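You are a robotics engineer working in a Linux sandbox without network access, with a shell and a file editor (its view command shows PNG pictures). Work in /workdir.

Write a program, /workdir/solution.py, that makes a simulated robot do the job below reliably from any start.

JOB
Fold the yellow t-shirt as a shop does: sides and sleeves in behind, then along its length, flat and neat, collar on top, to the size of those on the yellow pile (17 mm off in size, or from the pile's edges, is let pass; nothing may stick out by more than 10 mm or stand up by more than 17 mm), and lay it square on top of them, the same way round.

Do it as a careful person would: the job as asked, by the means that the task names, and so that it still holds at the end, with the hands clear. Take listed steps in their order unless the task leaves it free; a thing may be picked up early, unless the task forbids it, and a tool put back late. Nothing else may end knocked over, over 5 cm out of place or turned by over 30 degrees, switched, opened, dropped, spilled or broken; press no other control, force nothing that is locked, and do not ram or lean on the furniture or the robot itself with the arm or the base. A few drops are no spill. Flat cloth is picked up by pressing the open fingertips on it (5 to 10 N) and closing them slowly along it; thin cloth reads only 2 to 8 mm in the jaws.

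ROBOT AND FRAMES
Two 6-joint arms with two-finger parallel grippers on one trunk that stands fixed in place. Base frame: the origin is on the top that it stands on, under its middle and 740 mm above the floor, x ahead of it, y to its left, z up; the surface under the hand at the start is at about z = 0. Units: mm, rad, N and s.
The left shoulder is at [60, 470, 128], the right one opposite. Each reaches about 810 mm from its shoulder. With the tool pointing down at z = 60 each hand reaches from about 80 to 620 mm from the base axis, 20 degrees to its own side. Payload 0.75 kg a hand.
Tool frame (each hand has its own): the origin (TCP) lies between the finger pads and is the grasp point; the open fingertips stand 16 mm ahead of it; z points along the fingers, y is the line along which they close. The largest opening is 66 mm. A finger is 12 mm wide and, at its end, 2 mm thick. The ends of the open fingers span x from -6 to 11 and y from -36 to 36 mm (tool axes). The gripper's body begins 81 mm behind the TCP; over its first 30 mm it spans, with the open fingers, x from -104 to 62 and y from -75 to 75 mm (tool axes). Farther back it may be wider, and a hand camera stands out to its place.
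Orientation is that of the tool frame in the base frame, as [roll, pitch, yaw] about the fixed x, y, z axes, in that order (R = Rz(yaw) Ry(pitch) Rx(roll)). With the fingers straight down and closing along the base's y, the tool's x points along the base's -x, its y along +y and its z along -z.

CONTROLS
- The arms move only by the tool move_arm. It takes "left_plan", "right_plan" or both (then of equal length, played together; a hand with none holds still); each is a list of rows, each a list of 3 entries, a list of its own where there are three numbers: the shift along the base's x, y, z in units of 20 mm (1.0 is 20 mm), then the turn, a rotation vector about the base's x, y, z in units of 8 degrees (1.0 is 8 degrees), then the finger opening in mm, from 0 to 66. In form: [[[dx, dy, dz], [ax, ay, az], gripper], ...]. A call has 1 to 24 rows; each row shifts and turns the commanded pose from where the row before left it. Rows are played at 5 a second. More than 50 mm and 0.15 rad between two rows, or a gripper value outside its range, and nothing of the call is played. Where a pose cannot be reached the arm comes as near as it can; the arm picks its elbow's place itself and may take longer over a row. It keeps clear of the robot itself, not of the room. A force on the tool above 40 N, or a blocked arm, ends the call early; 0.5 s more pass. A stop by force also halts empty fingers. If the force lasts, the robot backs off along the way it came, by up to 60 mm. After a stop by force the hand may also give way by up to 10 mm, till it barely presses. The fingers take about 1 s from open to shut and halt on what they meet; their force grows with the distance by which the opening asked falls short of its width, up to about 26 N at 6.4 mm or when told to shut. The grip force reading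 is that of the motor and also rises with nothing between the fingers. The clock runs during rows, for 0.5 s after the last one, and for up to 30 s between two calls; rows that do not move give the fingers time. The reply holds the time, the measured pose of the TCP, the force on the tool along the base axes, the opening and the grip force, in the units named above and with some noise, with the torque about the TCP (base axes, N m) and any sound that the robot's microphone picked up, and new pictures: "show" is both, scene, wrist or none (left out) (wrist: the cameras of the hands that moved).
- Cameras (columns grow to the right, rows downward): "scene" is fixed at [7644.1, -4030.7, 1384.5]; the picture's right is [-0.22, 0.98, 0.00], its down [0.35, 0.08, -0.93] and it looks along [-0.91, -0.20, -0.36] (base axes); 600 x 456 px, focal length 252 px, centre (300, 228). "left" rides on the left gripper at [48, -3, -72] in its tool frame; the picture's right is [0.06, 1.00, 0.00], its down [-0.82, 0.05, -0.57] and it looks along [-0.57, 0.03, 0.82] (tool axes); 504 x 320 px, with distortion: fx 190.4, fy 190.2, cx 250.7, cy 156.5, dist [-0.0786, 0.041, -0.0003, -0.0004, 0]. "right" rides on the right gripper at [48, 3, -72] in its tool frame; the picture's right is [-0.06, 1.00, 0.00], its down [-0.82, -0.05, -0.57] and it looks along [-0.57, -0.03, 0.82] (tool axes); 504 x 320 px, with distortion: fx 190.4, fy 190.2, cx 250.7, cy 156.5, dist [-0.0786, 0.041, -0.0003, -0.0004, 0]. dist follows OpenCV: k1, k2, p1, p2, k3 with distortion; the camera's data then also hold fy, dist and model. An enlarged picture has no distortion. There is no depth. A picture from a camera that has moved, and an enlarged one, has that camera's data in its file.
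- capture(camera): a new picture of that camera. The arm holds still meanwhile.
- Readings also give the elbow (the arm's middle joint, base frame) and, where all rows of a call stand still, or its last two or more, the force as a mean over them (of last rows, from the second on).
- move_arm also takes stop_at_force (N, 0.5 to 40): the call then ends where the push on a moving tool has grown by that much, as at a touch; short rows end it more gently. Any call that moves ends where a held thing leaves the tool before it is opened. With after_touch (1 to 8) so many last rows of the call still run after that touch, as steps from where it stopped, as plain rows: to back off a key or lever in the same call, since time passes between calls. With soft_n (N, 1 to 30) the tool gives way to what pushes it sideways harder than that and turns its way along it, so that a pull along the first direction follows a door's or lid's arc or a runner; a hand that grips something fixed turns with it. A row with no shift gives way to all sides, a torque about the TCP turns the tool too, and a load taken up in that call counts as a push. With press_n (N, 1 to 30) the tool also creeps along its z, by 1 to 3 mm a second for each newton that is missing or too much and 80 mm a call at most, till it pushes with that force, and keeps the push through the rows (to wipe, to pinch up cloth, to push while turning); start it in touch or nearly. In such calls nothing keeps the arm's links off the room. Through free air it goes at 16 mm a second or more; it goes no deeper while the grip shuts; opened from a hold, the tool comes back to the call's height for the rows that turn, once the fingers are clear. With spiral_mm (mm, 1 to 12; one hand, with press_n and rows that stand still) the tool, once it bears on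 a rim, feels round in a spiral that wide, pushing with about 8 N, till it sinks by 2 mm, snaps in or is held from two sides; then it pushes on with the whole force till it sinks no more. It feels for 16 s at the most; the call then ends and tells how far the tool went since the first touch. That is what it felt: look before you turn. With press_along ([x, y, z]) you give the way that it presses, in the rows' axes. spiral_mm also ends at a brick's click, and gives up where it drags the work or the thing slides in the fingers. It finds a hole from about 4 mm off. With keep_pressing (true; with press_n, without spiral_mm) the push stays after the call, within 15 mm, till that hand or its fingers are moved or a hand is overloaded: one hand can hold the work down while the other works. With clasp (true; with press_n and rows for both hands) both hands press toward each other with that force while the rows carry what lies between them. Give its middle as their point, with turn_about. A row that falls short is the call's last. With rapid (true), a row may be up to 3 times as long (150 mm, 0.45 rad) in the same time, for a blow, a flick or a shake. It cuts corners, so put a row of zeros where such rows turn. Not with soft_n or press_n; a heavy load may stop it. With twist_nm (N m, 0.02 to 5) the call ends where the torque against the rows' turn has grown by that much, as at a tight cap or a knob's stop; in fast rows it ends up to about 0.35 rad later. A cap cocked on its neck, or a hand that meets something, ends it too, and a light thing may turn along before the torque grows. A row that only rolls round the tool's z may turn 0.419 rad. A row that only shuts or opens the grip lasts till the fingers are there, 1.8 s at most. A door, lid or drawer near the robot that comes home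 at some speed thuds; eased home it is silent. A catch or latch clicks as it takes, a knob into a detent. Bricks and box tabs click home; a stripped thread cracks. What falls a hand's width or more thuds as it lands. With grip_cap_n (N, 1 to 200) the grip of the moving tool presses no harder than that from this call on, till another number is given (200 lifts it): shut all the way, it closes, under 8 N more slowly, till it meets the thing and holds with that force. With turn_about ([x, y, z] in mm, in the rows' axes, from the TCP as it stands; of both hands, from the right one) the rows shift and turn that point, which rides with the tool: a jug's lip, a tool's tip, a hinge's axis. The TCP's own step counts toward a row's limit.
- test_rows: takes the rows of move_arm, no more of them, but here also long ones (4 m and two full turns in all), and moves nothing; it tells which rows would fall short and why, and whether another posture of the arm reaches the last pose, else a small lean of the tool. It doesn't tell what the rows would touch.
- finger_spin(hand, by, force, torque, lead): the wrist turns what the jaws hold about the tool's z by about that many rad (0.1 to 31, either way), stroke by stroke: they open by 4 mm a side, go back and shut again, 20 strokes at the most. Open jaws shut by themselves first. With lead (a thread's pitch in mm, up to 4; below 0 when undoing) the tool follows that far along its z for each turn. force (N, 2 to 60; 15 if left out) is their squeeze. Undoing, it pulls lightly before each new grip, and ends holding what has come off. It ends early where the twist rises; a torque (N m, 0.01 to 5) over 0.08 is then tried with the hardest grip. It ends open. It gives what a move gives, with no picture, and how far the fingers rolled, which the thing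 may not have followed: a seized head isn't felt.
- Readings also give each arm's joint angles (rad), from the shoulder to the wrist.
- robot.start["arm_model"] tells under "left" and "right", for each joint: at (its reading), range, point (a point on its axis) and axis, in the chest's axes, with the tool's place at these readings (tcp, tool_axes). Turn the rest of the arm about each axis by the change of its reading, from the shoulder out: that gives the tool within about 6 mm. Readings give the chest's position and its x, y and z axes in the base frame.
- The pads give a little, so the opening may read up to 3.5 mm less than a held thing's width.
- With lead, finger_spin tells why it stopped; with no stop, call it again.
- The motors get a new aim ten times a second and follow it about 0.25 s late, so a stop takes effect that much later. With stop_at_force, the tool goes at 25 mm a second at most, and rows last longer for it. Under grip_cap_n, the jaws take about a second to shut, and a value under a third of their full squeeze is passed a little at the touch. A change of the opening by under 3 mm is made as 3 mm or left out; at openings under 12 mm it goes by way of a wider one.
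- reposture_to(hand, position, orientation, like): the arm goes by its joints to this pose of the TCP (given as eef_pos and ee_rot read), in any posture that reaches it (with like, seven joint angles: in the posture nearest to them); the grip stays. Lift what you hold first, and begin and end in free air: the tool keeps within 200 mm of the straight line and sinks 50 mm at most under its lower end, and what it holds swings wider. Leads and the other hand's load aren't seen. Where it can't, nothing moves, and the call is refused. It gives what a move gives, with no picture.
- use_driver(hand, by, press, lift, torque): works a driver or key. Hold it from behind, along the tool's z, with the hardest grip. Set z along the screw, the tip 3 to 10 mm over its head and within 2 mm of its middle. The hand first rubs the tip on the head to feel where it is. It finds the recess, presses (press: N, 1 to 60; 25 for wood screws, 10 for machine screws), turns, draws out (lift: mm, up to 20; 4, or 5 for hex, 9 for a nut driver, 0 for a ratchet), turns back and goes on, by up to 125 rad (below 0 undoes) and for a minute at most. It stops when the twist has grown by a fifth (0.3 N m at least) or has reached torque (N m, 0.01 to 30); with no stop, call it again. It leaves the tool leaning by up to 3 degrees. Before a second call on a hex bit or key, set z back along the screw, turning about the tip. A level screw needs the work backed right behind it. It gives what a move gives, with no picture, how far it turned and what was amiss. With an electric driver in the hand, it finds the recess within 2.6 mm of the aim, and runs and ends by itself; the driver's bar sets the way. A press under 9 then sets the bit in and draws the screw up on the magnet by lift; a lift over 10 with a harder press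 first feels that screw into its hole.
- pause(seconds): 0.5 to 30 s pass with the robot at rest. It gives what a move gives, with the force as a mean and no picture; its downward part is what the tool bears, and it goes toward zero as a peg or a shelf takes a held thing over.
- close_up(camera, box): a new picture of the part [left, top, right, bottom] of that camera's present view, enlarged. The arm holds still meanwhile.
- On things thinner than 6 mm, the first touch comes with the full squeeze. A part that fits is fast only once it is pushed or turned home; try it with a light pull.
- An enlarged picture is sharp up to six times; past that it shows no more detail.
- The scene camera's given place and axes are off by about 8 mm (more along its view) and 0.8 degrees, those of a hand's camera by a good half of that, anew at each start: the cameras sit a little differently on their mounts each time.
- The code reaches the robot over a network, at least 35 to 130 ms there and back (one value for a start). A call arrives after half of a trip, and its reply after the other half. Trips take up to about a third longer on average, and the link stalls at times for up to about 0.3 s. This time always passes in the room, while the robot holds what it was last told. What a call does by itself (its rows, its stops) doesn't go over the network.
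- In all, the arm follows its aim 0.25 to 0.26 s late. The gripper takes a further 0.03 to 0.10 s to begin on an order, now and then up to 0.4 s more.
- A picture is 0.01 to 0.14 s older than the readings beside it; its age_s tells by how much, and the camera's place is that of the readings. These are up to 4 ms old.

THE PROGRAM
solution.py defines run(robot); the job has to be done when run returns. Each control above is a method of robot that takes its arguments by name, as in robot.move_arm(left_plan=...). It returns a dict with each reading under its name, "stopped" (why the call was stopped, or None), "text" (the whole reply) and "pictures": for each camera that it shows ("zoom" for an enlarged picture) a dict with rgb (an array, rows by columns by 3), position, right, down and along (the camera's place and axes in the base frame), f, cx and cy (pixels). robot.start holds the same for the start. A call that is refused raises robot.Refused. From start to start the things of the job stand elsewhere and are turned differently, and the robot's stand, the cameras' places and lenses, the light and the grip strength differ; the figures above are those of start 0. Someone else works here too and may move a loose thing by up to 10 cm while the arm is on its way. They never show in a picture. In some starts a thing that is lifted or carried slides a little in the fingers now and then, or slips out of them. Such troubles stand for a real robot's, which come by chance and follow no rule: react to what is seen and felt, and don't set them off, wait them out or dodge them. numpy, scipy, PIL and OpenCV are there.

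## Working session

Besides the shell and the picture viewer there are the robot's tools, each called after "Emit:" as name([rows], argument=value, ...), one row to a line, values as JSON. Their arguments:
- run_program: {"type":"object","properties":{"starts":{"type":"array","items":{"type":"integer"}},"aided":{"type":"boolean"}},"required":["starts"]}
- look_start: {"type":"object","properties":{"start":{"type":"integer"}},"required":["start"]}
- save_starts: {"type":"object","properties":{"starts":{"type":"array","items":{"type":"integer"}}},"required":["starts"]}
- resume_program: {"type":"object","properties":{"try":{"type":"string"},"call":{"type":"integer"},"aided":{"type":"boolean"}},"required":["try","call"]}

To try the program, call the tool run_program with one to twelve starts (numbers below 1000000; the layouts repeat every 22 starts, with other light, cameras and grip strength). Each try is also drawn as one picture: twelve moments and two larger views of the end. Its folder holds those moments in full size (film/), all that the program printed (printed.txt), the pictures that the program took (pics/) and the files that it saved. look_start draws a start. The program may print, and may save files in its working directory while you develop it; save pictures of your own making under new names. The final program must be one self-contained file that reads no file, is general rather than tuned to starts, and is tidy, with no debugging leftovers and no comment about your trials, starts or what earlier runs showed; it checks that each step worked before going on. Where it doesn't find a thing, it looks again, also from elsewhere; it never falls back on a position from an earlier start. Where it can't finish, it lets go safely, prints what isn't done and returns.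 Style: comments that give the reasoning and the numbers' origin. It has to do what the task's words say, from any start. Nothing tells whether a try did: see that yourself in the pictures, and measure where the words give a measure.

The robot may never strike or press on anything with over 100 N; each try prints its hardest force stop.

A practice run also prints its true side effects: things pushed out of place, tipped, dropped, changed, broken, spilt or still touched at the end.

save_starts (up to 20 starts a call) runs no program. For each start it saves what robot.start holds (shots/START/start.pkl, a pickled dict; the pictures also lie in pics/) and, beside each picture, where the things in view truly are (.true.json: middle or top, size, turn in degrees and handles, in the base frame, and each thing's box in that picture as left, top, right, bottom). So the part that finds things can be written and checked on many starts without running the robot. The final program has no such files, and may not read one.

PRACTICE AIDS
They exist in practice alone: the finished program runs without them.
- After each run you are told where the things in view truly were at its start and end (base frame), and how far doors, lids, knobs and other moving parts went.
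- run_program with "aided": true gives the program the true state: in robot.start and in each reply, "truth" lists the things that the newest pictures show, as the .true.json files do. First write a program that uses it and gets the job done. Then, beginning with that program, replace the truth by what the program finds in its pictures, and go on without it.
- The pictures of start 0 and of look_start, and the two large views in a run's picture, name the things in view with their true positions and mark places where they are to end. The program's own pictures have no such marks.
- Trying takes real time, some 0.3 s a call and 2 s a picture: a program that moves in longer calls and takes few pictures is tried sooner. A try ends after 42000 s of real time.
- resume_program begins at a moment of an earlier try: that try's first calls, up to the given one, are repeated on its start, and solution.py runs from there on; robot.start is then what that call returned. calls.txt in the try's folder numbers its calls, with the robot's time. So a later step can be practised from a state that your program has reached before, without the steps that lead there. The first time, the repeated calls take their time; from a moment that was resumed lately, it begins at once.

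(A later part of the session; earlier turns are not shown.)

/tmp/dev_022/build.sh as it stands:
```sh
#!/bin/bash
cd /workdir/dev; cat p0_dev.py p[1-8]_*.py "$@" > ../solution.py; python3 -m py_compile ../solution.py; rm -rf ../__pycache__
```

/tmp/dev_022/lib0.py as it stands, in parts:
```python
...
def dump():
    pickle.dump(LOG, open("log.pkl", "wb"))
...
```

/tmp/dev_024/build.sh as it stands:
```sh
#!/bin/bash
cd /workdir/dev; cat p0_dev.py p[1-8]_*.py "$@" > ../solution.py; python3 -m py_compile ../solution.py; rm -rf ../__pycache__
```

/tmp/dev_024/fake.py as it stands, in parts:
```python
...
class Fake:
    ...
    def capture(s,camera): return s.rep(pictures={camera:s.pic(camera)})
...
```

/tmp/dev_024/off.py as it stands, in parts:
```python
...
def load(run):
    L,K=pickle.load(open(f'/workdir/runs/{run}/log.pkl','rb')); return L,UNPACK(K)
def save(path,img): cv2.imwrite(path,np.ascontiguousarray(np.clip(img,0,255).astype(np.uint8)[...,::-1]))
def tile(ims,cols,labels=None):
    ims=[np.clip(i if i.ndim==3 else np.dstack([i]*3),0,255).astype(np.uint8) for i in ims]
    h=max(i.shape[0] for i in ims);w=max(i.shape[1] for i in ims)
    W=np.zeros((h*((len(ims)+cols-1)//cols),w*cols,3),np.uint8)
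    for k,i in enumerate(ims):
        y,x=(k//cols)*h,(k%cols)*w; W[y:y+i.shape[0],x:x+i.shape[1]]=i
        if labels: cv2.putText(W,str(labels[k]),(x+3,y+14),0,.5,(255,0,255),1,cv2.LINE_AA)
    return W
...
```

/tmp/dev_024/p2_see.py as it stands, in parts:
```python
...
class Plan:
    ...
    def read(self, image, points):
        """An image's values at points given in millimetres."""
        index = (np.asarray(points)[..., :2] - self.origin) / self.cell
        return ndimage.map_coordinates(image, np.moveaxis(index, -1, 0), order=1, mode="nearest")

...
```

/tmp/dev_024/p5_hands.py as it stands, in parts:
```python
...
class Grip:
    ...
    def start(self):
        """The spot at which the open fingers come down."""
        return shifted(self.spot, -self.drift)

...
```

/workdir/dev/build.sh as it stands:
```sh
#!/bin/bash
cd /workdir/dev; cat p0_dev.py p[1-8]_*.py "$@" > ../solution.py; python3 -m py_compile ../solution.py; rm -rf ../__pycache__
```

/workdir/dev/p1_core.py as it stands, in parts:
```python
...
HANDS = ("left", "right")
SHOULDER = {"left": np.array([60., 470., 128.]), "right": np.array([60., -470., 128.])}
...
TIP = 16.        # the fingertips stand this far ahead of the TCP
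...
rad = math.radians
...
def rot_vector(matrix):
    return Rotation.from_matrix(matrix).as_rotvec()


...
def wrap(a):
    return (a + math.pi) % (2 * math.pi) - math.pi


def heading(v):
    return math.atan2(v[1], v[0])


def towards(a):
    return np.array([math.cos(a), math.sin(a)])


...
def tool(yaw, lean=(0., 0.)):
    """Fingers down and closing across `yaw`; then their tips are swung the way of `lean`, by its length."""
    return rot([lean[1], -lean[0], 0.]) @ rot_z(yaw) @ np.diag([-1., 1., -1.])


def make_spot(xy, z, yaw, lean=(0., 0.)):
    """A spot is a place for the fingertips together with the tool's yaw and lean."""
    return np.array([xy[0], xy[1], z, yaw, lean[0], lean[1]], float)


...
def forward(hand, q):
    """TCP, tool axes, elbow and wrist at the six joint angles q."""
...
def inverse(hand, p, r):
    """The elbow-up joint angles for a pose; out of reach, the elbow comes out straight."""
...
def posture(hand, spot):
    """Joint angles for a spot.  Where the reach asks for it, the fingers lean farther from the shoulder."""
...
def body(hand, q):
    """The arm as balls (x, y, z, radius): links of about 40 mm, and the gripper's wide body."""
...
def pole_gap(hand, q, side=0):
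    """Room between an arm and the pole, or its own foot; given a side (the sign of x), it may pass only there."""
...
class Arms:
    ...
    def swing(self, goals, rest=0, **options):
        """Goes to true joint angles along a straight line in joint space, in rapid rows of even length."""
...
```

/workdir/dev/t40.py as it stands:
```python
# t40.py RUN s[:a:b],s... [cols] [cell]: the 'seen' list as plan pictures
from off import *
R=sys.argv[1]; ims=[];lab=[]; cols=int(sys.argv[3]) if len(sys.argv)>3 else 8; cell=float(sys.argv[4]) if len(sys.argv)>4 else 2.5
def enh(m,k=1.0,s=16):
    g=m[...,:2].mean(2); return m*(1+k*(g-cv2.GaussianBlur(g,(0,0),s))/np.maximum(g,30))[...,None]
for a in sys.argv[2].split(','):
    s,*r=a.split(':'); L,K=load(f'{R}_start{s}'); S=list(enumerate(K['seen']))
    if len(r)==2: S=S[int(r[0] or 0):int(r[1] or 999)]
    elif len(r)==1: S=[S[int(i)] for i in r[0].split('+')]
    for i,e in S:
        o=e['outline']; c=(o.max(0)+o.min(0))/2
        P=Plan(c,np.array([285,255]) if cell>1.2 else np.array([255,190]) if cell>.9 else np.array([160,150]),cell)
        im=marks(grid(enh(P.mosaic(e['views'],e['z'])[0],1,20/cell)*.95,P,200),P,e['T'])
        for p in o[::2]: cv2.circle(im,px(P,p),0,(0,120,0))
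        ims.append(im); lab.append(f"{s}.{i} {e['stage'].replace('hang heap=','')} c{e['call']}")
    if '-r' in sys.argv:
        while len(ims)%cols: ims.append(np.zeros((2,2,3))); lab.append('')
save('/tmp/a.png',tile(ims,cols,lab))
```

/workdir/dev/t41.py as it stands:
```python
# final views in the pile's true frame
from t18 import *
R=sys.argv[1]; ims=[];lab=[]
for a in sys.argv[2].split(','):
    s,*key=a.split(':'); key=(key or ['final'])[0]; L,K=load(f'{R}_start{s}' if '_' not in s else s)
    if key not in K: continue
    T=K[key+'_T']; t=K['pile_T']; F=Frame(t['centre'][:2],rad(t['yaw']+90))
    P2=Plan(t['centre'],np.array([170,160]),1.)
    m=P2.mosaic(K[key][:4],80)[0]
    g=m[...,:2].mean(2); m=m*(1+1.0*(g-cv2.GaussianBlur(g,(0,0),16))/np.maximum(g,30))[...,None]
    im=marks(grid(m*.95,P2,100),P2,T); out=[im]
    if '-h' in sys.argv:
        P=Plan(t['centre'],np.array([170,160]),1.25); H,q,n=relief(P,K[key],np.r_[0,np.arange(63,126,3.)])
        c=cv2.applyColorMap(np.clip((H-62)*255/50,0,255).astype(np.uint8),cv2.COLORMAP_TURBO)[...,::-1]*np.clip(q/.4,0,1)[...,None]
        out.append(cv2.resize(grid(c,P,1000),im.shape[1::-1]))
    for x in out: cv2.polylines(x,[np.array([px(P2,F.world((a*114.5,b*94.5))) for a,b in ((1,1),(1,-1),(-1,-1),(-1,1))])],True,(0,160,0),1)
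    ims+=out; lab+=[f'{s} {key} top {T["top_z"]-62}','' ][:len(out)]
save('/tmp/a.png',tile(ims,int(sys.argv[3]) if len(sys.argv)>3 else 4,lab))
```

```bash
cd /workdir/dev && which gcc cc g++ clang tcc; python3 -c "import numba" ; nproc; for s in 1 21 9; do echo "-- $s"; sed -n '/===== side/,/^packet/p' ../runs/025_start$s/log.txt | grep -E '^(room|  turn|  smooth|shoulder|pinched|  slid|  edge)|STOPPED|SHORT' | sed -E 's/^(#[0-9]+).*(STOPPED|SHORT)/\1 \2/; s/^room \[[^]]*\] -?[0-9.]+ /room /; s/ +/ /g' | grep -vE "slid|edge" | cut -c1-170; done
```

```text
2
-- 1
pinched {'right': ([480.7, -66.8, 1.9], 4.0)}
 turn [('right', -1, 409, 145, 33)]
room [126 206 209 199 188 170 158 157 157 156 155 155 152] [108 152 186 211 224 194 164 108 99 92 90 87 83]
pinched {'left': ([587.1, 193.3, -0.8], 2.3), 'right': ([215.6, -37.7, 1.2], 2.2)}
 turn [('left', 1, 420, 136, 42), ('right', -1, 150, 208, -28)]
room [105 153 202 204 196 180 147 137 128 118 104 94 88] [76 82 87 90 96 97 97 97 95 93 91 87 83]
pinched {'left': ([311.4, 346.8, -0.4], 2.4)}
 turn [('left', 1, 109, 186, -6)]
room [ 79 84 91 94 96 98 101 105 105 106 100 97 91] [77 83 88 90 94 96 96 96 94 92 91 87 81]
 smooth left 1 270.0 106 31
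room [80 85 89 91 90 88 85 84 88 91 89 89 85] [77 84 89 91 95 96 97 96 95 92 89 87 81]
 smooth right -1 225.0 97 19
room [81 85 89 91 91 88 85 84 89 91 89 89 85] [77 84 88 89 91 89 88 88 87 86 85 83 81]
shoulder left [41.83 72.94] [-1.65 0.12 0.17] 0.5936777221996696
pinched {'left': ([205.6, 261.9, 1.5], 2.2)}
shoulder right [ 40.63 -60.07] [1.23 0.16 0.13] 0.14243436199921933
pinched {'right': ([188.2, 125.7, 1.9], 2.2)}
-- 21
pinched {'right': ([458.0, -48.2, -1.9], 2.3)}
 turn [('right', -1, 402, 132, 46)]
room [121 179 198 214 219 174 166 166 165 164 163 161 160] [127 169 181 195 200 160 117 113 109 106 102 94 85]
pinched {'left': ([531.2, 218.4, -0.9], 2.2), 'right': ([180.1, -33.0, -1.0], 2.2)}
 turn [('left', 1, 413, 144, 34), ('right', -1, 127, 180, 0)]
room [ 98 153 183 195 207 205 146 136 126 111 103 98 99] [ 91 93 97 99 100 104 106 107 110 106 102 96 85]
pinched {'left': ([303.7, 318.7, 0.6], 2.5)}
 turn [('left', 1, 169, 191, -11)]
room [ 84 88 91 92 92 92 93 100 107 108 108 100 103] [ 90 93 96 99 101 105 108 109 111 107 103 97 87]
 smooth right -1 255.0 110 38
room [ 87 90 93 94 94 94 94 101 109 110 109 102 103] [ 88 92 95 97 99 101 104 104 104 100 98 91 86]
 smooth left 1 295.0 109 36
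room [87 89 91 93 92 89 86 80 83 85 82 82 95] [ 88 92 96 98 100 104 106 107 107 104 101 96 90]
 smooth right -1 245.0 107 33
room [87 90 92 93 93 91 87 83 86 88 86 85 97] [90 92 95 95 95 94 92 94 93 95 95 94 90]
 smooth right -1 235.0 93 14
room [87 89 91 93 93 91 87 83 86 88 86 85 97] [90 92 95 95 95 92 90 91 93 95 96 94 90]
shoulder left [52.44 75.83] [-1.81 0.1 -0.02] 0.12111981780024102
pinched {'left': ([158.8, 230.2, 2.8], 5.8)}
shoulder right [ 50.72 -71.86] [1.07 0.18 0.1 ] 0.5616739732037019
pinched {'right': ([123.1, 89.4, 1.0], 5.2)}
#393 STOPPED stopped in row 4 (left hand): the held thing left the tool; the comman
-- 9
pinched {'right': ([469.5, -95.0, -0.3], 2.8)}
 turn [('right', -1, 397, 141, 29)]
room [132 187 186 180 170 150 151 152 152 152 152 153 156] [111 149 177 199 212 182 151 97 94 89 80 76 70]
pinched {'left': ([557.1, 172.7, -2.2], 2.2)}
 turn [('left', 1, 400, 141, 29)]
room [112 156 187 181 167 154 128 115 102 89 85 76 78] [109 147 177 199 212 183 151 98 96 89 82 75 68]
pinched {'left': ([228.1, -76.4, 0.5], 2.2)}
 turn [('left', -1, 161, 196, -32)]
room [112 156 188 181 169 155 129 117 104 91 87 77 79] [77 80 86 91 93 94 96 97 95 91 83 80 73]
pinched {'left': ([353.4, 231.5, 0.9], 3.6)}
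 turn [('left', 1, 188, 136, 28)]
room [85 93 97 99 89 85 89 91 93 94 91 83 82] [ 76 81 87 94 98 100 101 101 99 95 85 77 68]
 smooth right -1 230.0 101 25
room [ 86 93 98 101 90 87 92 93 95 95 92 87 85] [77 81 86 87 88 87 87 87 84 81 76 73 69]
 smooth left 1 225.0 92 13
room [ 86 93 98 100 90 84 89 89 92 94 91 86 84] [78 81 86 88 89 88 87 88 85 81 76 73 69]
 smooth left 1 170.0 88 4
room [ 84 94 98 101 96 87 90 90 93 94 91 86 84] [78 81 87 88 89 88 87 88 85 81 76 73 68]
 smooth left 1 120.0 101 19
room [75 85 89 92 86 90 86 88 92 93 91 87 85] [86 89 94 95 94 92 91 91 88 84 78 73 68]
shoulder left [57.73 77.61] [-1.84 0.15 0.14] 0.28072587877488125
pinched {'left': ([207.6, 208.5, 1.0], 5.4)}
shoulder right [ 43.94 -63.74] [1.3 0.15 0.14] 0.13731168881376765
pinched {'right': ([158.7, 78.0, 4.3], 4.8)}which: no gcc in (/usr/local/sbin:/usr/local/bin:/usr/sbin:/usr/bin:/sbin:/bin)
which: no cc in (/usr/local/sbin:/usr/local/bin:/usr/sbin:/usr/bin:/sbin:/bin)
which: no g++ in (/usr/local/sbin:/usr/local/bin:/usr/sbin:/usr/bin:/sbin:/bin)
which: no clang in (/usr/local/sbin:/usr/local/bin:/usr/sbin:/usr/bin:/sbin:/bin)
which: no tcc in (/usr/local/sbin:/usr/local/bin:/usr/sbin:/usr/bin:/sbin:/bin)
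Traceback (most recent call last):
  File "<string>", line 1, in <module>
    import numba
ModuleNotFoundError: No module named 'numba'
```

```bash
cd /workdir/dev && python3 t40.py 025 1:6+8+10+12,21:4+6+8+12 4 1.15
```

```text
(no output)
```

View /tmp/a.png

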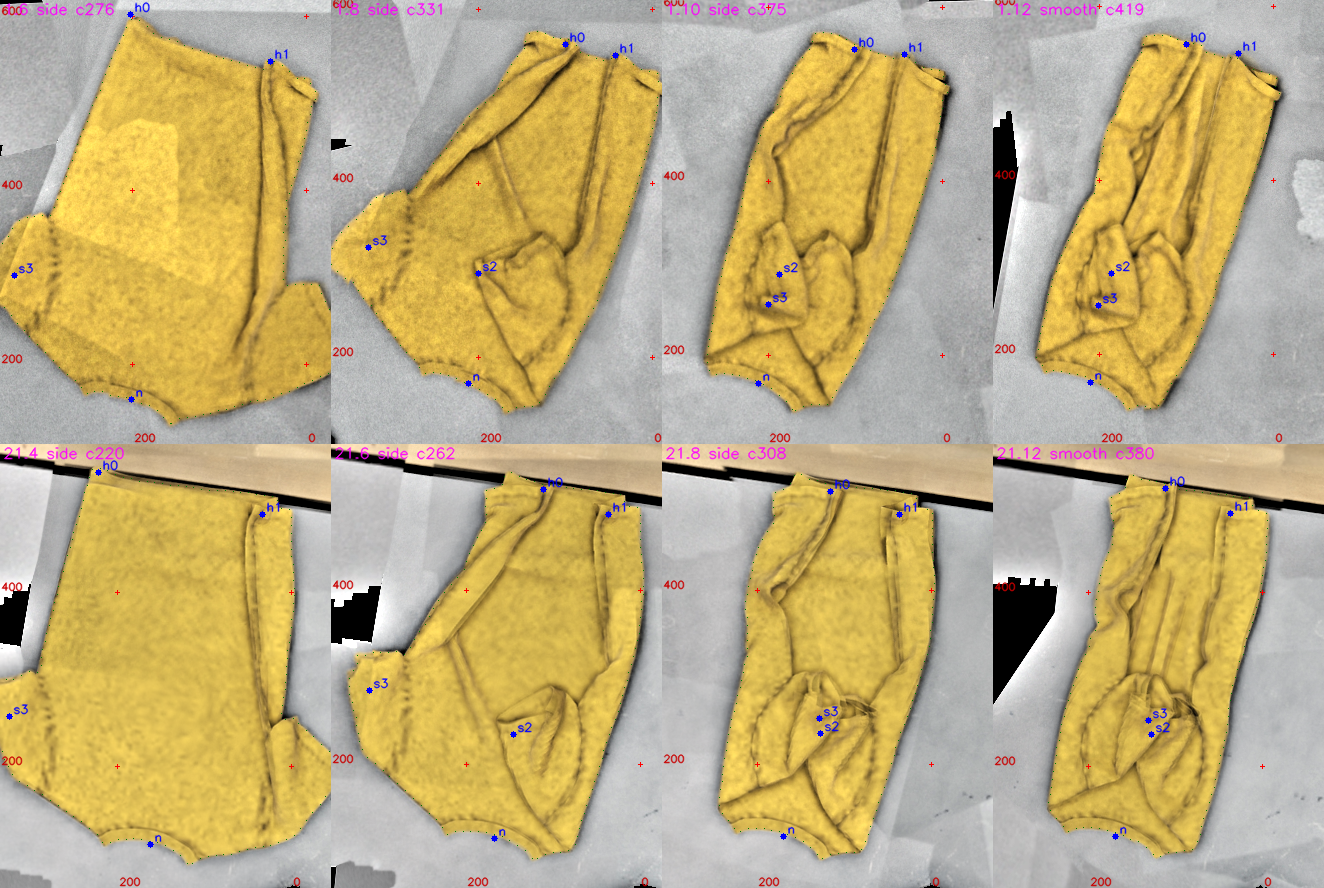

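```bash
cd /workdir/dev && python3 t41.py 025 1,16,9 4 -h; for s in 1 16 9; do grep -E "^(seen [0-9]+ (smooth|length)|final|hang|carry|pile|true pile)" ../runs/025_start$s/log.txt | tail -7| cut -c1-330; done; python3 - <<'E'
from off import *
L,K=load('025_start1'); print(K['final_T'])
E
```

```text
seen 12 smooth area 70119 centre [354.25 133.78] open 0.5 top 36.0 [[557.0, 101.0, 30.0], [546.0, 41.0, 21.0], [293.0, 187.0, 18.0], [256.0, 202.0, 26.0]] [168.0, 211.0, 2.0]
seen 13 length area 36832 centre [492.3   88.96] open 0.27 top 42.0 [[578.0, 86.0, 21.0], [565.0, 28.0, 4.0], [508.0, 109.0, 5.0], [439.0, 168.0, 15.0]] [605.0, 79.0, 8.0]
pile [ 190.78 -205.59] -19.7 [218.05 178.01] score 1.32 miss 1.5 62.099999999999994
true pile {'name': 'folded yellow t-shirt', 'centre': [197.0, -209.0, 52.0], 'size': [189.0, 229.0, 21.0], 'yaw': -109.0, 'tilt': 0, 'foot_top_z': [42.0, 62.0]}
carry {'left': (array([402.13,  65.4 ]), array([-0.29, -0.07, -0.25]), np.float64(0.11566818953597958)), 'right': (array([407.18, -68.32]), array([-0.29,  0.24,  0.2 ]), np.float64(0.7065216429884509))}
hang ([[158.0, -149.0, 214.0], [131.0, -231.0, 231.0], [92.0, -159.0, 178.0], [49.0, -103.0, 132.0]], [169.0, -163.0, 222.0], [74.0, -161.0, 187.0]) [4.3, 3.2]
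final top 102.0 local [[-96.0, 98.0], [-73.0, -107.0], [109.0, -56.0], [102.0, 92.0]] own [[83.0, 43.0], [92.0, -40.0], [8.0, 15.0], [-82.0, 48.0]] neck [105.5   35.28]
seen 15 smooth area 73305 centre [346.97 203.34] open 0.51 top 34.0 [[568.0, 165.0, 9.0], [475.0, 99.0, 16.0], [256.0, 246.0, 20.0], [233.0, 297.0, 17.0]] [162.0, 289.0, 2.0]
seen 16 length area 39040 centre [485.52 140.76] open 0.28 top 45.0 [[596.0, 165.0, 6.0], [518.0, 71.0, 15.0], [472.0, 111.0, 12.0], [497.0, 187.0, 8.0]] [578.0, 103.0, 4.0]
pile [259.41 -99.95] -11.9 [217.85 178.46] score 1.32 miss 1.4 62.099999999999994
true pile {'name': 'folded yellow t-shirt', 'centre': [253.0, -103.0, 52.0], 'size': [189.0, 229.0, 21.0], 'yaw': -103.0, 'tilt': 0, 'foot_top_z': [42.0, 62.0]}
carry {'left': (array([398.59,  74.73]), array([-0.37, -0.1 , -0.24]), np.float64(0.011364422453834223)), 'right': (array([405.18, -75.11]), array([-0.26,  0.66,  0.1 ]), np.float64(2.262053443027954))}
hang ([[225.0, -7.0, 206.0], [171.0, -117.0, 218.0], [131.0, -88.0, 175.0], [139.0, -17.0, 185.0]], [225.0, -91.0, 215.0], [132.0, -71.0, 181.0]) [2.1, 3.0]
final top 102.0 local [[-103.0, 103.0], [-90.0, -102.0], [86.0, -86.0], [71.0, 90.0]] own [[77.0, 84.0], [53.0, -36.0], [-15.0, -22.0], [-15.0, 54.0]] neck [84.9   2.46]
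seen 17 smooth area 68598 centre [336.79  94.86] open 0.49 top 39.0 [[539.0, 70.0, 32.0], [511.0, 11.0, 37.0], [280.0, 149.0, 10.0], [327.0, 195.0, 5.0]] [152.0, 149.0, 2.0]
seen 18 length area 36176 centre [479.42  54.13] open 0.27 top 44.0 [[563.0, 63.0, 22.0], [543.0, 5.0, 20.0], [488.0, 89.0, 20.0], [453.0, 173.0, 11.0]] [586.0, 32.0, 2.0]
pile [ 120.92 -228.47] -6.9 [214.98 177.28] score 1.31 miss 1.3 62.099999999999994
true pile {'name': 'folded yellow t-shirt', 'centre': [125.0, -231.0, 52.0], 'size': [189.0, 229.0, 21.0], 'yaw': -97.0, 'tilt': 0, 'foot_top_z': [42.0, 62.0]}
carry {'left': (array([392.94,  68.87]), array([-0.22, -0.06, -0.26]), np.float64(0.07370786433394044)), 'right': (array([392.94, -66.34]), array([-0.22,  0.06,  0.26]), np.float64(0.4142407090895505))}
hang ([[150.0, -76.0, 2.0], [166.0, -228.0, 90.0], [23.0, -231.0, 121.0], [-9.0, -93.0, 169.0]], [83.0, -236.0, 193.0], [47.0, -206.0, 135.0]) [2.6, 3.4]
final top 106.0 local [[7.0, 164.0], [-109.0, 125.0], [-72.0, -111.0], [65.0, -86.0]] own [[11.0, 154.0], [51.0, 4.0], [-60.0, -32.0], [3.0, 118.0]] neck [ 48.96 -12.78]
{'name': 'yellow t-shirt', 'centre': [191.0, -199.0, 77.0], 'corners': [[133.0, -81.0, 79.0], [86.0, -282.0, 72.0], [275.0, -295.0, 90.0], [318.0, -153.0, 65.0]], 'top_z': 102.0, 'own_corners': [[284.0, -193.0, 77.0], [264.0, -274.0, 66.0], [203.0, -194.0, 69.0], [130.0, -133.0, 72.0]], 'lies_open': 0.27, 'neck': [302.0, -208.0, 64.0]}
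```

View /tmp/a.png

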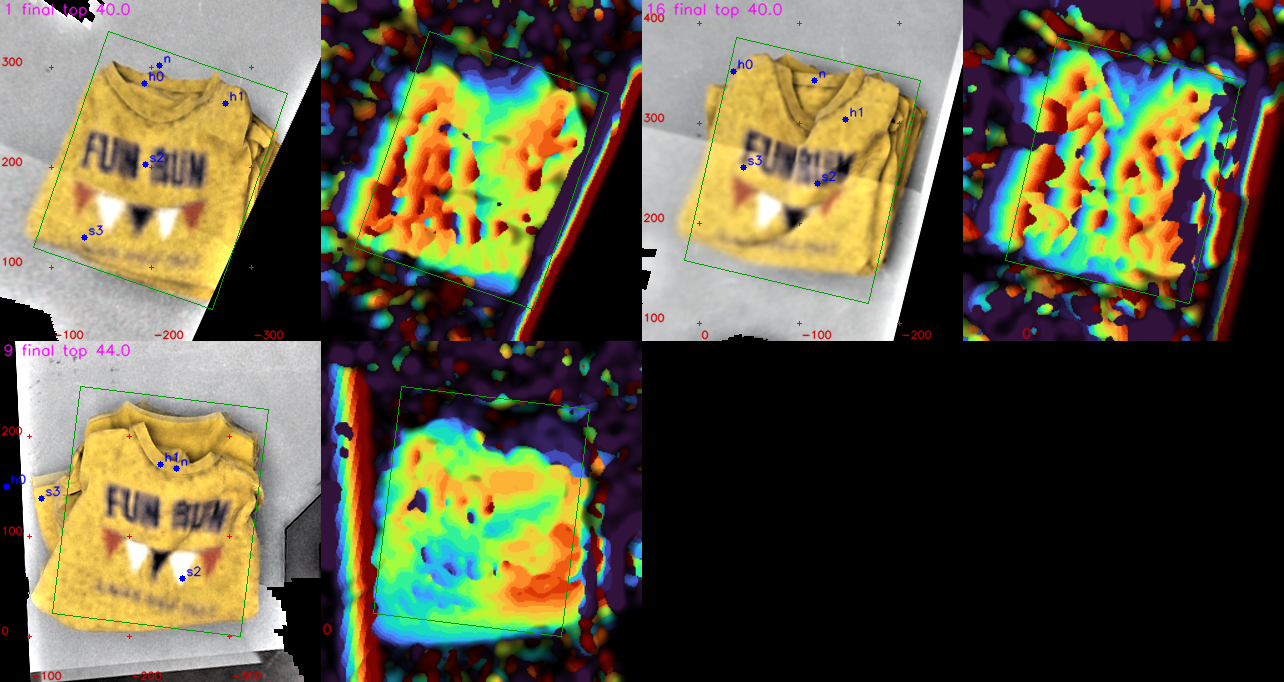

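```bash
cd /workdir && cp -r dev /tmp/dev_025 && cat > solution.py <<'E'
import time, os
def run(robot):
    print("wall", time.strftime("%H:%M:%S"), os.getcwd(), os.path.exists("/workdir/dev/x.py"), robot.start["time_s"])
    for _ in range(20): robot.capture(camera="left")
    print("wall", time.strftime("%H:%M:%S"))
E
```

```text
(no output)
```

Emit:
resume_program(try="025_start1", call=10, aided=true)

```text
start 1: the program ran to its end; ended at 10 s after 20 calls; force stops 0; side effects: none; picture: runs/026_start1/film.png
truly, at the start (base frame, mm): yellow t-shirt middle [175.0, 46.0, 24.0], its own corners (two of the hem, then the upper outer ends) [[181.0, 76.0, 1.0], [161.0, 61.0, 1.0], [177.0, -8.0, 1.0], [108.0, 93.0, 7.0]], the middle of its top edge [231.0, 22.0, 10.0], 23% lying open; tape roll middle [490.0, -533.0, 24.0], turned -94.0 degrees; card box middle [721.0, -528.0, 18.0], turned 94.0 degrees; forme leaflet middle [491.0, -825.0, 133.0], turned -4.0 degrees
truly, at the end (base frame, mm): yellow t-shirt middle [175.0, 46.0, 24.0], its own corners (two of the hem, then the upper outer ends) [[181.0, 76.0, 1.0], [161.0, 61.0, 1.0], [177.0, -8.0, 1.0], [108.0, 93.0, 7.0]], the middle of its top edge [231.0, 22.0, 10.0], 23% lying open; folded yellow t-shirt middle [197.0, -209.0, 52.0], turned -109.0 degrees; folded yellow t-shirt middle [194.0, -212.0, 31.0], turned -108.0 degrees; folded yellow t-shirt middle [198.0, -218.0, 10.0], turned -111.0 degrees
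wall 23:56:09 /workdir/runs/026_start1 True 7.9
wall 23:56:19
```

Emit:
resume_program(try="025_start16", call=10, aided=true)

```text
start 16: the program ran to its end; ended at 9 s after 20 calls; force stops 0; side effects: none; picture: runs/027_start16/film.png
truly, at the start (base frame, mm): yellow t-shirt middle [72.0, 226.0, 24.0], its own corners (two of the hem, then the upper outer ends) [[67.0, 257.0, 1.0], [53.0, 235.0, 1.0], [92.0, 176.0, 1.0], [-7.0, 248.0, 7.0]], the middle of its top edge [132.0, 222.0, 10.0], 23% lying open; tape roll middle [495.0, -413.0, 24.0], turned -87.0 degrees; forme leaflet middle [528.0, -703.0, 133.0], turned 3.0 degrees; card box middle [724.0, -383.0, 18.0], turned 101.0 degrees; folded yellow t-shirt middle [253.0, -103.0, 52.0], turned -103.0 degrees; folded yellow t-shirt middle [250.0, -107.0, 31.0], turned -102.0 degrees; folded yellow t-shirt middle [255.0, -112.0, 10.0], turned -104.0 degrees
truly, at the end (base frame, mm): yellow t-shirt middle [72.0, 226.0, 24.0], its own corners (two of the hem, then the upper outer ends) [[67.0, 257.0, 1.0], [53.0, 235.0, 1.0], [92.0, 176.0, 1.0], [-7.0, 248.0, 7.0]], the middle of its top edge [132.0, 222.0, 10.0], 23% lying open; folded yellow t-shirt middle [253.0, -103.0, 52.0], turned -103.0 degrees; folded yellow t-shirt middle [250.0, -107.0, 31.0], turned -102.0 degrees; folded yellow t-shirt middle [255.0, -112.0, 10.0], turned -104.0 degrees
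wall 23:56:43 /workdir/runs/027_start16 True 7.5
wall 23:56:50
```

```bash
cd /workdir/dev && awk '/^#/{t=$2; w=$3} /^=====/{print $2,$3,$4,t,w} END{print t,w}' ../runs/025_start1/log.txt | tr '\n' ';'; echo; grep '^#' ../runs/022_start13/log.txt | sed -n '1p;$p' | cut -c1-40; for s in 0 4 7; do echo "-- $s"; awk '/^===== hang/{n++} n==2' ../runs/025_start$s/log.txt | grep -vE "^(two|flaw)" | sed -E 's/ Fz=[-0-9.]+//g; s/wall=[0-9]+ //; s/ +/ /g' | cut -c1-200 | sed -n '4,$p' | grep -v " n=1 " | head -11; done
```

```text
hang heap=True end=-1 t=61.5 wall=160;hang heap=False end=1 t=109.5 wall=707;hang heap=False end=-1 t=138.4 wall=883;hang heap=False end=1 t=181.2 wall=1121;side call 246 t=210.4 wall=1296;side call 299 t=241.3 wall=1413;side call 349 t=273.3 wall=1550;smooth call 375 t=296.6 wall=1668;smooth call 397 t=314.0 wall=1718;length call 419 t=330.6 wall=1764;stack call 462 t=381.5 wall=2902;t=420.4 wall=3219;
#1 t=212.1 wall=4 rapid |l n=7 [134.9 23
#75 t=277.3 wall=439 rapid |r n=3 [ 135.
-- 0
#133 t=115.9 |l n=5 [378.7 278. 37.1] e=[-1. 1. 1.] w=27.9 |r n=5 [363. 54.4 38.6] e=[-2. -2. 3.] w=27.9
#136 t=118.5 |l n=9 [377.2 275.6 1.2] e=[-0. -3. 3.] w=6.1 |r n=9 [362.5 55.6 1.6] e=[-1. 2. 7.] w=3.4
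pinched {'right': ([362.5, 55.6, 1.6], 3.4), 'left': ([377.2, 275.6, 1.2], 6.1)}
#137 t=120.0 |l n=2 [376.1 279. 44.8] e=[-1. 0. -0.] w=2.0 |r n=2 [361.9 54.3 45.2] e=[-2. 1. 0.] w=3.4
#138 t=123.1 rapid |l n=12 [272.8 299.1 443.5] e=[ 2. -8. -1.] w=2.0 |r n=12 [197.7 54.3 439.7] e=[ 2. 7. -5.] w=3.2
stretch [ 7.94 9.42 13.02 19.24] [322.78 303.54]
rest [403. 0.] 299.5396178299823
#143 t=131.7 rapid |l n=24 [438.9 258.6 103.9] e=[-110. 17. 92.] w=2.0 |r n=24 [358.3 -15.8 108. ] e=[-106. 29. 96.] w=3.1
#144 t=133.1 |l n=4 [536. 229.3 12.7] e=[-13. -13. 1.] w=2.0 |r n=4 [459.9 -40.3 25.1] e=[-6. 4. 13.] w=3.1
#147 t=135.5 rapid |l n=8 [571. 242.9 108.6] e=[-2. 11. -7.] w=38.4 |r n=8 [487.4 -63.5 116.9] e=[-3. -7. 2.] w=37.7
#148 t=137.9 rapid |l n=9 [227. 399.3 393.6] e=[3. 5. 2.] w=38.4 |r n=9 [ 192.5 -350.7 398.3] e=[ 2. -6. 6.] w=37.7
-- 4
#122 t=114.7 |l n=5 [368.7 293.9 39.5] e=[-4. 3. 3.] w=27.6 |r n=5 [371. 56.2 34.7] e=[-2. -4. -1.] w=28.1
#125 t=117.3 |l n=9 [372.7 290.8 2.7] e=[ 3. -1. 6.] w=3.1 |r n=9 [372.6 61.3 4. ] e=[ 0. 4. 10.] w=3.1
pinched {'right': ([372.6, 61.3, 4.0], 3.1), 'left': ([372.7, 290.8, 2.7], 3.1)}
#126 t=118.3 |l n=2 [370.8 292.2 43.9] e=[ 1. -0. -1.] w=3.1 |r n=2 [374.5 59.4 44.5] e=[ 2. 2. -1.] w=3.1
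#127 t=121.5 rapid |l n=12 [238.7 293.6 447.4] e=[ 4. -8. 2.] w=2.9 |r n=12 [178.3 37.5 441.5] e=[ 3. 10. -4.] w=3.1
stretch [ 7.39 10.64 13.14 17.4 ] [332.57 315.17]
rest [403. 0.] 311.17239009555703
#132 t=126.2 rapid |l n=24 [236.9 303.2 441.1] e=[-290. 50. 429.] w=2.9 |r n=24 [171.7 23.4 444.4] e=[-283. 60. 429.] w=2.6 STOPPED stopped in row 4 (right hand): the force on the tool passed its limi
#133 t=129.2 rapid |l n=12 [335.4 285.7 27.5] e=[ 2. -10. 3.] w=2.9 |r n=12 [266. -6.2 35.2] e=[-1. 1. 10.] w=2.3
#136 t=131.6 rapid |l n=8 [367. 292.1 123.9] e=[ 9. 5. -4.] w=38.5 |r n=8 [295. -23.6 131.5] e=[ 3. -6. 3.] w=38.2
#137 t=133.2 rapid |l n=5 [225.8 375.9 390.7] e=[12. 0. -1.] w=38.5 |r n=5 [ 146.1 -310. 401.2] e=[ 4. -1. 9.] w=38.2
-- 7
#134 t=126.0 |l n=9 [425.8 304.8 2.6] e=[ 3. -1. 5.] w=3.4 |r n=9 [379.3 65.4 9.2] e=[-1. 7. 14.] w=0.0
pinched {'right': ([379.3, 65.4, 9.2], 0.0), 'left': ([425.8, 304.8, 2.6], 3.4)}
#135 t=127.1 |l n=2 [423.5 305.8 41.3] e=[ 1. 0. -4.] w=3.2 |r n=2 [381.7 57.3 39.9] e=[ 1. -0. -5.] w=0.0
#138 t=129.7 rapid |l n=8 [447.5 295.3 145.1] e=[-0. -1. -3.] w=37.9 |r n=8 [410.4 47.8 147. ] e=[ 4. -0. -1.] w=38.4
#139 t=131.8 |l n=7 [322.4 310. 391.7] e=[ 6. -2. 1.] w=65.9 |r n=7 [293.8 -39.1 255.1] e=[ 2. 2. -1.] w=65.9
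#146 t=134.8 rapid |l n=7 [396.4 284.6 313.8] e=[ 3. -1. -0.] w=65.9 |r n=7 [ 397. -123.4 316.2] e=[2. 1. 6.] w=65.9
#152 t=139.5 rapid |l n=16 [225.4 122.4 311. ] e=[ 4. -3. -3.] w=65.9 |r n=16 [362.7 -19.5 225.5] e=[ 2. 1. -5.] w=65.9
seen 2 hang heap=False end=1 area 92768 centre [278.6 187.91] open 0.64 top 39.0 [[442.0, 313.0, 2.0], [387.0, 37.0, 2.0], [173.0, 53.0, 17.0], [252.0, 367.0, 1.0]] [222.0, 141.0, 6.0]
```

```bash
cd /workdir/dev && cat > t42.py <<'E'
from off import *
import re
rows=[]
for s in (0,21,1,5,7,9,12,3,4,16):
    L,K=load(f'025_start{s}'); V={v.hand:v for v in K['chart']}
    txt=open(f'../runs/025_start{s}/log.txt').read().split('\n'); st=''
    for i,l in enumerate(txt):
        if l.startswith('====='): st=l.split()[1]+('H' if 'heap=True' in l else '')
        if l.startswith('pinched'):
            j=i-1
            while not txt[j].startswith('#'): j-=1
            c=int(txt[j].split()[0][1:]); r=L[c-1][2]
            for h in HANDS:
                if h in l:
                    p=np.array(r[h+'_eef_pos']); R=Rotation.from_euler('xyz',r[h+'_ee_rot']).as_matrix(); q=inverse(h,p,R)+V[h].offset
                    p,R=forward(h,q)[:2]; t=p+16*R[:,2]; x=R[2,0]; low=t[2]-max(6*x,-11*x)
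                    rows.append((s,h,st,np.linalg.norm(t[:2]-SHOULDER[h][:2]),np.degrees(np.arcsin(x)),low,r[h+'_width']))
pickle.dump(rows,open('/tmp/rows.pkl','wb'))
for s in (0,21,1,5,7,9,12,3,4,16):
    for h in HANDS:
        print(s,h[0],' '.join(f"{r[2][:2]}{r[3]/10:.0f}/{r[4]:.0f}:{r[5]:.0f}{'!' if r[6]<.4 else ''}" for r in rows if r[0]==s and r[1]==h and r[2]!='hangH'))
E
python3 t42.py
```

```text
0 l ha37/-10:-1 ha23/-0:2 ha48/-0:-1 ha22/10:1 ha40/-0:-0 ha22/10:-1 ha39/10:-1 si55/-0:-1 si27/-1:-0 le25/-1:2 st53/-2:3
0 r ha61/-11:-0 ha53/-1:0 ha57/-1:0 ha52/-1:1 ha57/-1:0 ha51/-1:1 ha58/-1:0 si61/-11:-1 si49/0:1 le57/-11:-0 st66/-21:2
21 l ha37/0:0 ha52/-0:-0 si53/-1:-1 si29/-1:0 le26/-2:3 st55/-1:-0
21 r ha59/-11:-2 ha58/-0:-1 si58/-0:-2 si45/10:-2 le56/-11:-1 st62/-1:2
1 l ha40/-0:-1 ha25/10:-1 ha51/-0:-2 si60/-11:-3 si28/-1:-1 le25/9:0 st59/-1:3
1 r ha58/-1:2 ha52/-1:1 ha57/-1:2 si58/-0:2 si46/10:0 le61/-11:-0 st65/-10:4
5 l ha41/10:2 si61/-11:2 si39/-2:3 si43/-1:3 si35/-2:3 le26/9:2 st59/-2:4
5 r ha61/-11:3 si59/-0:2 si56/0:1 le63/-22:1 st63/-1:4
7 l ha40/10:2 ha40/10:1 ha27/10:2 ha53/0:3 si60/-12:2 si48/-1:1 si40/-1:2 si40/-1:1 si31/-1:2 si36/-1:2 le26/20:1 st61/-12:3
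7 r ha62/-22:5! ha62/-22:5 ha55/-1:4 ha60/-11:4 si62/-11:4 le67/-30:4 st68/-21:5
9 l ha39/-0:-1 ha57/0:-1 ha26/10:-0 ha54/-0:-1 ha57/0:-1 ha26/10:0 ha57/-0:-2 si58/-1:-2 si57/-10:-2 si38/-1:1 le30/9:0 st58/-1:1
9 r ha57/-1:-0 ha55/-1:-1 ha48/9:2 ha53/-1:-0 ha55/-1:-1 ha47/-1:1 ha55/-1:-0 si56/-1:-0 le56/-11:2 st63/-1:2
12 l ha40/-0:3 ha57/-1:4 ha26/10:2 ha49/-1:3 ha57/-0:4 si58/-1:3 si34/-2:4 le27/9:2 st64/-12:4
12 r ha57/-1:4 ha56/-1:3 ha47/-1:4 ha57/-1:3 ha57/-1:3 si58/-1:4 si50/-0:4 le59/-22:4 st64/-11:5!
3 l ha40/-0:3 si47/-0:0 si28/-2:2 si53/-1:3 si46/-1:4 si60/-12:4 le26/9:2 st58/-1:3!
3 r ha58/-1:4 si59/-0:4 le61/-11:4 st64/-11:6
4 l ha36/-0:3 ha38/-0:1 ha21/10:1 ha45/-0:2 ha20/-1:2 ha48/-0:3 fe35/-1:4 ha48/-0:1 ha51/-0:1
4 r ha62/-12:2 ha50/-1:1 ha57/-1:1 ha59/-11:1 ha56/-1:2 ha50/-1:1 ha55/-1:2 ha58/-11:2
16 l ha36/10:3 ha56/-0:5 ha25/10:4 ha49/-0:4 si41/-1:3 si24/-2:4 si48/-1:4 si43/-1:4 si59/-11:2 si59/-12:5 le20/30:2 st55/-2:6
16 r ha64/-21:3 ha62/-12:4 ha61/-11:4 ha61/-11:3 le69/-31:4 st68/-35:6
```

```bash
cd /workdir/dev && cat > e14.py <<'E'
def run(robot):
    A = Arms(robot); h = "right"; rng = np.random.default_rng(1); out = []
    A.swing({h: posture(h, make_spot((260, -270), 150, rad(45)))}, rest=2)
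    p0, r0 = A.aim[h]
    while len(out) < 700:
        b = rad(rng.uniform(20, 110)); xy = SHOULDER[h][:2] + rng.uniform(110, 260) * towards(b)
        s = make_spot(xy, rng.choice([10, 70, 70, 160]), b + rng.uniform(-2.6, 2.6), rad(40) * rng.uniform() ** .5 * towards(rng.uniform(0, 6.28)))
        r = tool(s[3], s[4:]); p = s[:3] - TIP * r[:, 2]; q = inverse(h, p, r)
        if not (-70 < pole_gap(h, q) < 35) or abs(q[5]) > 2.9 or abs(wrap(q[0] - b)) > 1.2: continue
        t = robot.test_rows(right_plan=[[((p - p0) / 20).tolist(), (rot_vector(r @ r0.T) / rad(8)).tolist(), 20.]])
        out.append((s, q, t["text"]))
    pickle.dump(out, open("probe.pkl", "wb"))
E
./build.sh e14.py
```

```text
(no output)
```

Emit:
run_program(starts=[11], aided=true)

```text
start 11: the program ran to its end; ended at 40 s after 701 calls; force stops 0; side effects: none; picture: runs/028_start11/film.png
truly, at the start (base frame, mm): yellow t-shirt middle [139.0, 141.0, 24.0], its own corners (two of the hem, then the upper outer ends) [[124.0, 168.0, 1.0], [118.0, 143.0, 1.0], [173.0, 99.0, 1.0], [56.0, 137.0, 7.0]], the middle of its top edge [197.0, 156.0, 10.0], 23% lying open; tape roll middle [547.0, -458.0, 24.0], turned -84.0 degrees; forme leaflet middle [596.0, -746.0, 133.0], turned 6.0 degrees; card box middle [774.0, -415.0, 18.0], turned 104.0 degrees
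truly, at the end (base frame, mm): yellow t-shirt middle [139.0, 141.0, 24.0], its own corners (two of the hem, then the upper outer ends) [[124.0, 168.0, 1.0], [118.0, 143.0, 1.0], [173.0, 99.0, 1.0], [56.0, 137.0, 7.0]], the middle of its top edge [197.0, 156.0, 10.0], 23% lying open; folded yellow t-shirt middle [165.0, -272.0, 52.0], turned -102.0 degrees; tape roll middle [547.0, -458.0, 24.0], turned -84.0 degrees
```

```bash
cd /workdir/dev && cat > t43.py <<'E'
from off import *
import re, collections
D=pickle.load(open('../runs/028_start11/probe.pkl','rb'))
print(collections.Counter(re.sub(r'[-0-9.]+','#',t)[:150] for s,q,t in D).most_common(6))
h='right'; y=np.array(["body" in t for s,q,t in D]); keep=np.array([("body" in t) or ("short" not in t) for s,q,t in D])
F=[forward(h,q) for s,q,t in D]
def best(x,name):
    x=np.array(x)[keep]; yy=y[keep]; o=np.argsort(x); e=[(yy[o][k:].sum()+(~yy[o][:k]).sum()) for k in range(len(x))]; k=np.argmin(e); return e[k],name,round(x[o][k],2),'bad max',round(x[yy].max(),2),'good min',round(x[~yy].min(),2)
print(y.sum(),keep.sum()); print(best([pole_gap(h,q) for s,q,t in D],'gap')); print(best([-q[2] for s,q,t in D],'q2'))
res=[]
for z in (-200,-170,-140,-110,-80,-50,0):
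  for x in (-60,-30,0,30):
    for zt in (0,60,128,170,220):
        c=np.array([f[0]+f[1]@[x,0,z] for f in F]); d=c-SHOULDER[h]; d[:,2]=np.maximum(c[:,2]-zt,0)
        res.append(best(np.linalg.norm(d,axis=1),(x,z,zt)))
print(*sorted(res,key=lambda r:r[0])[:4],sep='\n')
E
python3 t43.py
```

```text
[('every row is in reach', 460), ("right hand would fall short: row # (row #: the arm would meet the robot's body; short by # mm and # rad; no clear posture reaches the last pose from h", 218), ('right hand would fall short: row # (row #: joint # at its end (# is at the shoulder); short by # mm and # rad; another posture of the arm reaches the ', 18), ('right hand would fall short: row # (row #: joint # at its end (# is at the shoulder); short by # mm and # rad; no clear posture reaches the last pose ', 2), ("right hand would fall short: row # (row #: the arm can't take that pose from this posture; short by # mm and # rad; another posture of the arm reaches", 1), ("right hand would fall short: row # (row #: the arm would meet the robot's body; short by # mm and # rad; another posture of the arm reaches the last p", 1)]
219 679
(np.int64(116), 'gap', np.float64(-19.63), 'bad max', np.float64(25.19), 'good min', np.float64(-57.92))
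(np.int64(157), 'q2', np.float64(-2.77), 'bad max', np.float64(-2.4), 'good min', np.float64(-2.92))
(np.int64(77), (0, -80, 60), np.float64(176.54), 'bad max', np.float64(199.78), 'good min', np.float64(135.69))
(np.int64(78), (0, -50, 60), np.float64(165.72), 'bad max', np.float64(197.66), 'good min', np.float64(128.73))
(np.int64(85), (-30, -50, 60), np.float64(175.5), 'bad max', np.float64(211.42), 'good min', np.float64(140.44))
(np.int64(86), (0, -50, 0), np.float64(188.44), 'bad max', np.float64(206.85), 'good min', np.float64(163.02))
```

```bash
cd /workdir/dev && cat >> t43.py <<'E'
B=np.array([body(h,q)[4:] for s,q,t in D])
box=np.array([(x,yy,z) for x in (-104,-60,-20,20,62) for yy in (-75,-37,0,37,75) for z in (-81,-111)])
S=np.array([np.c_[f[0]+box@f[1].T,np.zeros(len(box))] for f in F])
def seg(P,a,b):
    a=np.broadcast_to(a,(len(P),3))[:,None]; b=np.broadcast_to(b,(len(P),3))[:,None]; d=b-a
    t=np.clip(((P[...,:3]-a)*d).sum(-1)/((d*d).sum(-1)+1e-9),0,1)[...,None]; return (np.linalg.norm(P[...,:3]-a-t*d,axis=-1)-P[...,3])
el=np.array([f[2] for f in F]); res=[]
for nm,P in (('balls',B),('box',S),('axis',B[:,[0,1,6,7]])):
    up=seg(P,SHOULDER[h],el).min(1)
    for zt in (1,40,80,128):
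      for dx in (-30,0,30):
        ft=seg(P,SHOULDER[h]*[1,1,0]+[dx,0,0],SHOULDER[h]*[1,1,0]+[dx,0,zt]).min(1)
        for off in (-40,-20,0,20,40,200): res.append(best(np.minimum(ft,up+off),(nm,zt,dx,off)))
print(*sorted(res,key=lambda r:r[0])[:5],sep='\n')
# where the arm stops: distance short
import matplotlib; matplotlib.use('Agg')
E
sed -i '$d' t43.py; cat >> t43.py <<'E'
ims=[]
for z in (10,70,160):
  for w in (0,1):
    im=np.full((330,330,3),255,np.uint8)
    for (s,q,t),f,yy,k in zip(D,F,y,keep):
        if s[2]==z and k:
            c=(f[0]+f[1]@[0,0,-70])-SHOULDER[h]
            pt=(int(c[1])+20,300-int(c[0])-50) if w==0 else (int(np.linalg.norm(c[:2])),int(165+50*wrap(heading(f[1][:,0])-heading(c))))
            cv2.circle(im,pt,3,(255,0,0) if yy else (0,160,0),-1)
    cv2.circle(im,(20,250),5,(0,0,0),1); cv2.circle(im,(20,250),150,(0,0,0),1) if w==0 else cv2.line(im,(150,0),(150,330),(0,0,0)); ims.append(im)
save('/tmp/a.png',tile(ims[::2]+ims[1::2],3))
E
python3 t43.py | tail -5
```

```text
(np.int64(73), ('balls', 1, 0, 200), np.float64(132.91), 'bad max', np.float64(151.36), 'good min', np.float64(107.48))
(np.int64(73), ('axis', 40, 0, 200), np.float64(124.99), 'bad max', np.float64(150.41), 'good min', np.float64(96.14))
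(np.int64(75), ('axis', 80, 0, 40), np.float64(115.04), 'bad max', np.float64(135.81), 'good min', np.float64(82.57))
(np.int64(75), ('axis', 80, 0, 200), np.float64(115.04), 'bad max', np.float64(135.81), 'good min', np.float64(82.57))
(np.int64(78), ('axis', 40, 0, 40), np.float64(124.99), 'bad max', np.float64(150.41), 'good min', np.float64(95.47))
```

View /tmp/a.png

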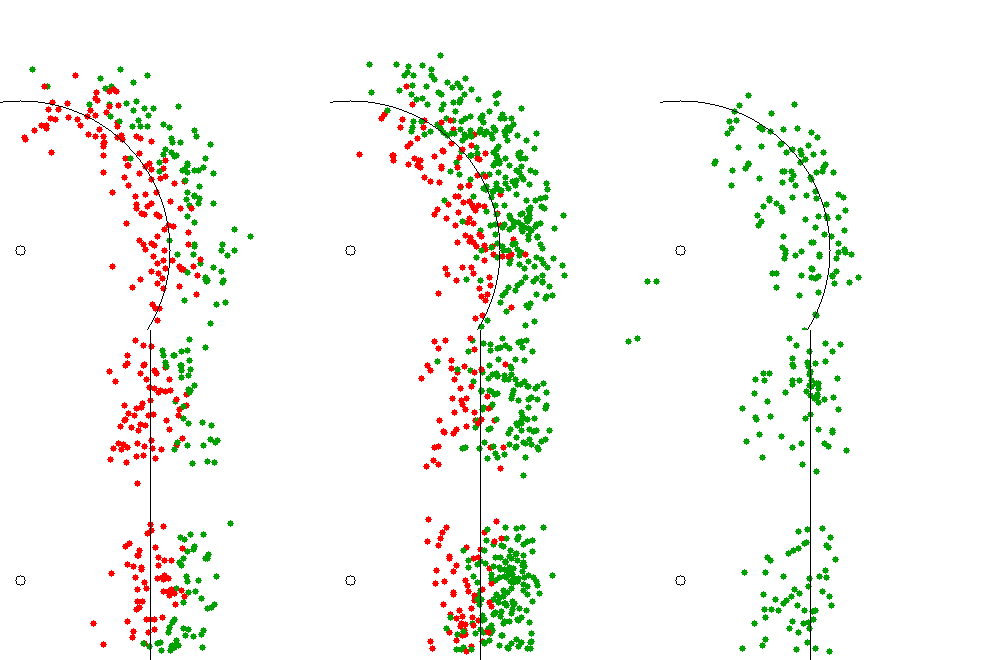

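```bash
cd /workdir/dev && cat > t44.py <<'E'
from off import *
D=pickle.load(open('../runs/028_start11/probe.pkl','rb')); h='right'
D=[d for d in D if "body" in d[2] or "short" not in d[2]]
y=np.array(["body" in t for s,q,t in D]); F=[forward(h,q) for s,q,t in D]
P=np.array([f[0] for f in F])-SHOULDER[h]*[1,1,0]; R=np.array([f[1] for f in F]); q2=np.array([q[2] for s,q,t in D])
def gap(x):
    pts=np.array([[0,0,x[3]],[x[5],x[6],x[7]],[x[5],-x[6],x[7]],[x[9],0,x[10]]]); rr=np.array([x[4],x[8],x[8],x[11]])
    c=P[:,None]+np.einsum('nij,kj->nki',R,pts)
    d=np.maximum(np.abs(c)-np.abs(x[:3]),0); return (np.linalg.norm(d,axis=2)-rr).min(1)
def loss(x): g=gap(x); return np.logaddexp(0,np.where(y,g,-g)/2).sum()
rng=np.random.default_rng(0); res=[]
for k in range(14):
    x0=np.array([50,50,70,0,60,0,30,-100,70,rng.choice([-60,45]),-90,60])+rng.normal(0,18,12)
    r=optimize.minimize(loss,x0,method='BFGS'); res.append((round(r.fun),((gap(r.x)<0)!=y).sum(),r.x.round()))
print(*sorted(res,key=lambda r:r[0])[:5],sep='\n')
B=np.array([body(h,q)[5:] for s,q,t in D])-[60,-470,0,0]
def g2(x): return (np.linalg.norm(np.maximum(np.abs(B[...,:3])-np.abs(x[:3]),0),axis=2)-B[...,3]).min(1)-x[3]
r=optimize.minimize(lambda x:np.logaddexp(0,np.where(y,g2(x),-g2(x))/2).sum(),[50,50,70,40]); g=g2(r.x); print(r.x,r.fun,((g<0)!=y).sum(),np.percentile(g[y],[90,97,100]),np.percentile(g[~y],[0,3,10]))
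E
python3 t44.py
```

```text
(167, np.int64(56), array([  17.,   17.,   46.,    3.,  110.,    6.,   39., -105.,  133.,  -10.,  -31.,  140.]))
(193, np.int64(61), array([ 10.,   5.,  33., -15., 144.,   5.,  41., -75., 143.,  45., -93.,  91.]))
(193, np.int64(60), array([ 10.,   5.,  33., -14., 143.,   5.,  42., -74., 142.,  40., -96.,  43.]))
(193, np.int64(60), array([  10.,    5.,   33.,  -15.,  143.,    5.,   42.,  -75.,  143.,   34., -114.,   35.]))
(195, np.int64(52), array([  16.,   13.,   44.,  -24.,  137.,    8.,   42.,  -97.,  131.,  -77., -107.,  126.]))
[16.57 22.2  27.46 98.29] 299.10796485738035 75 [ 3.71 12.22 16.23] [-26.1   -9.26   1.56]
```

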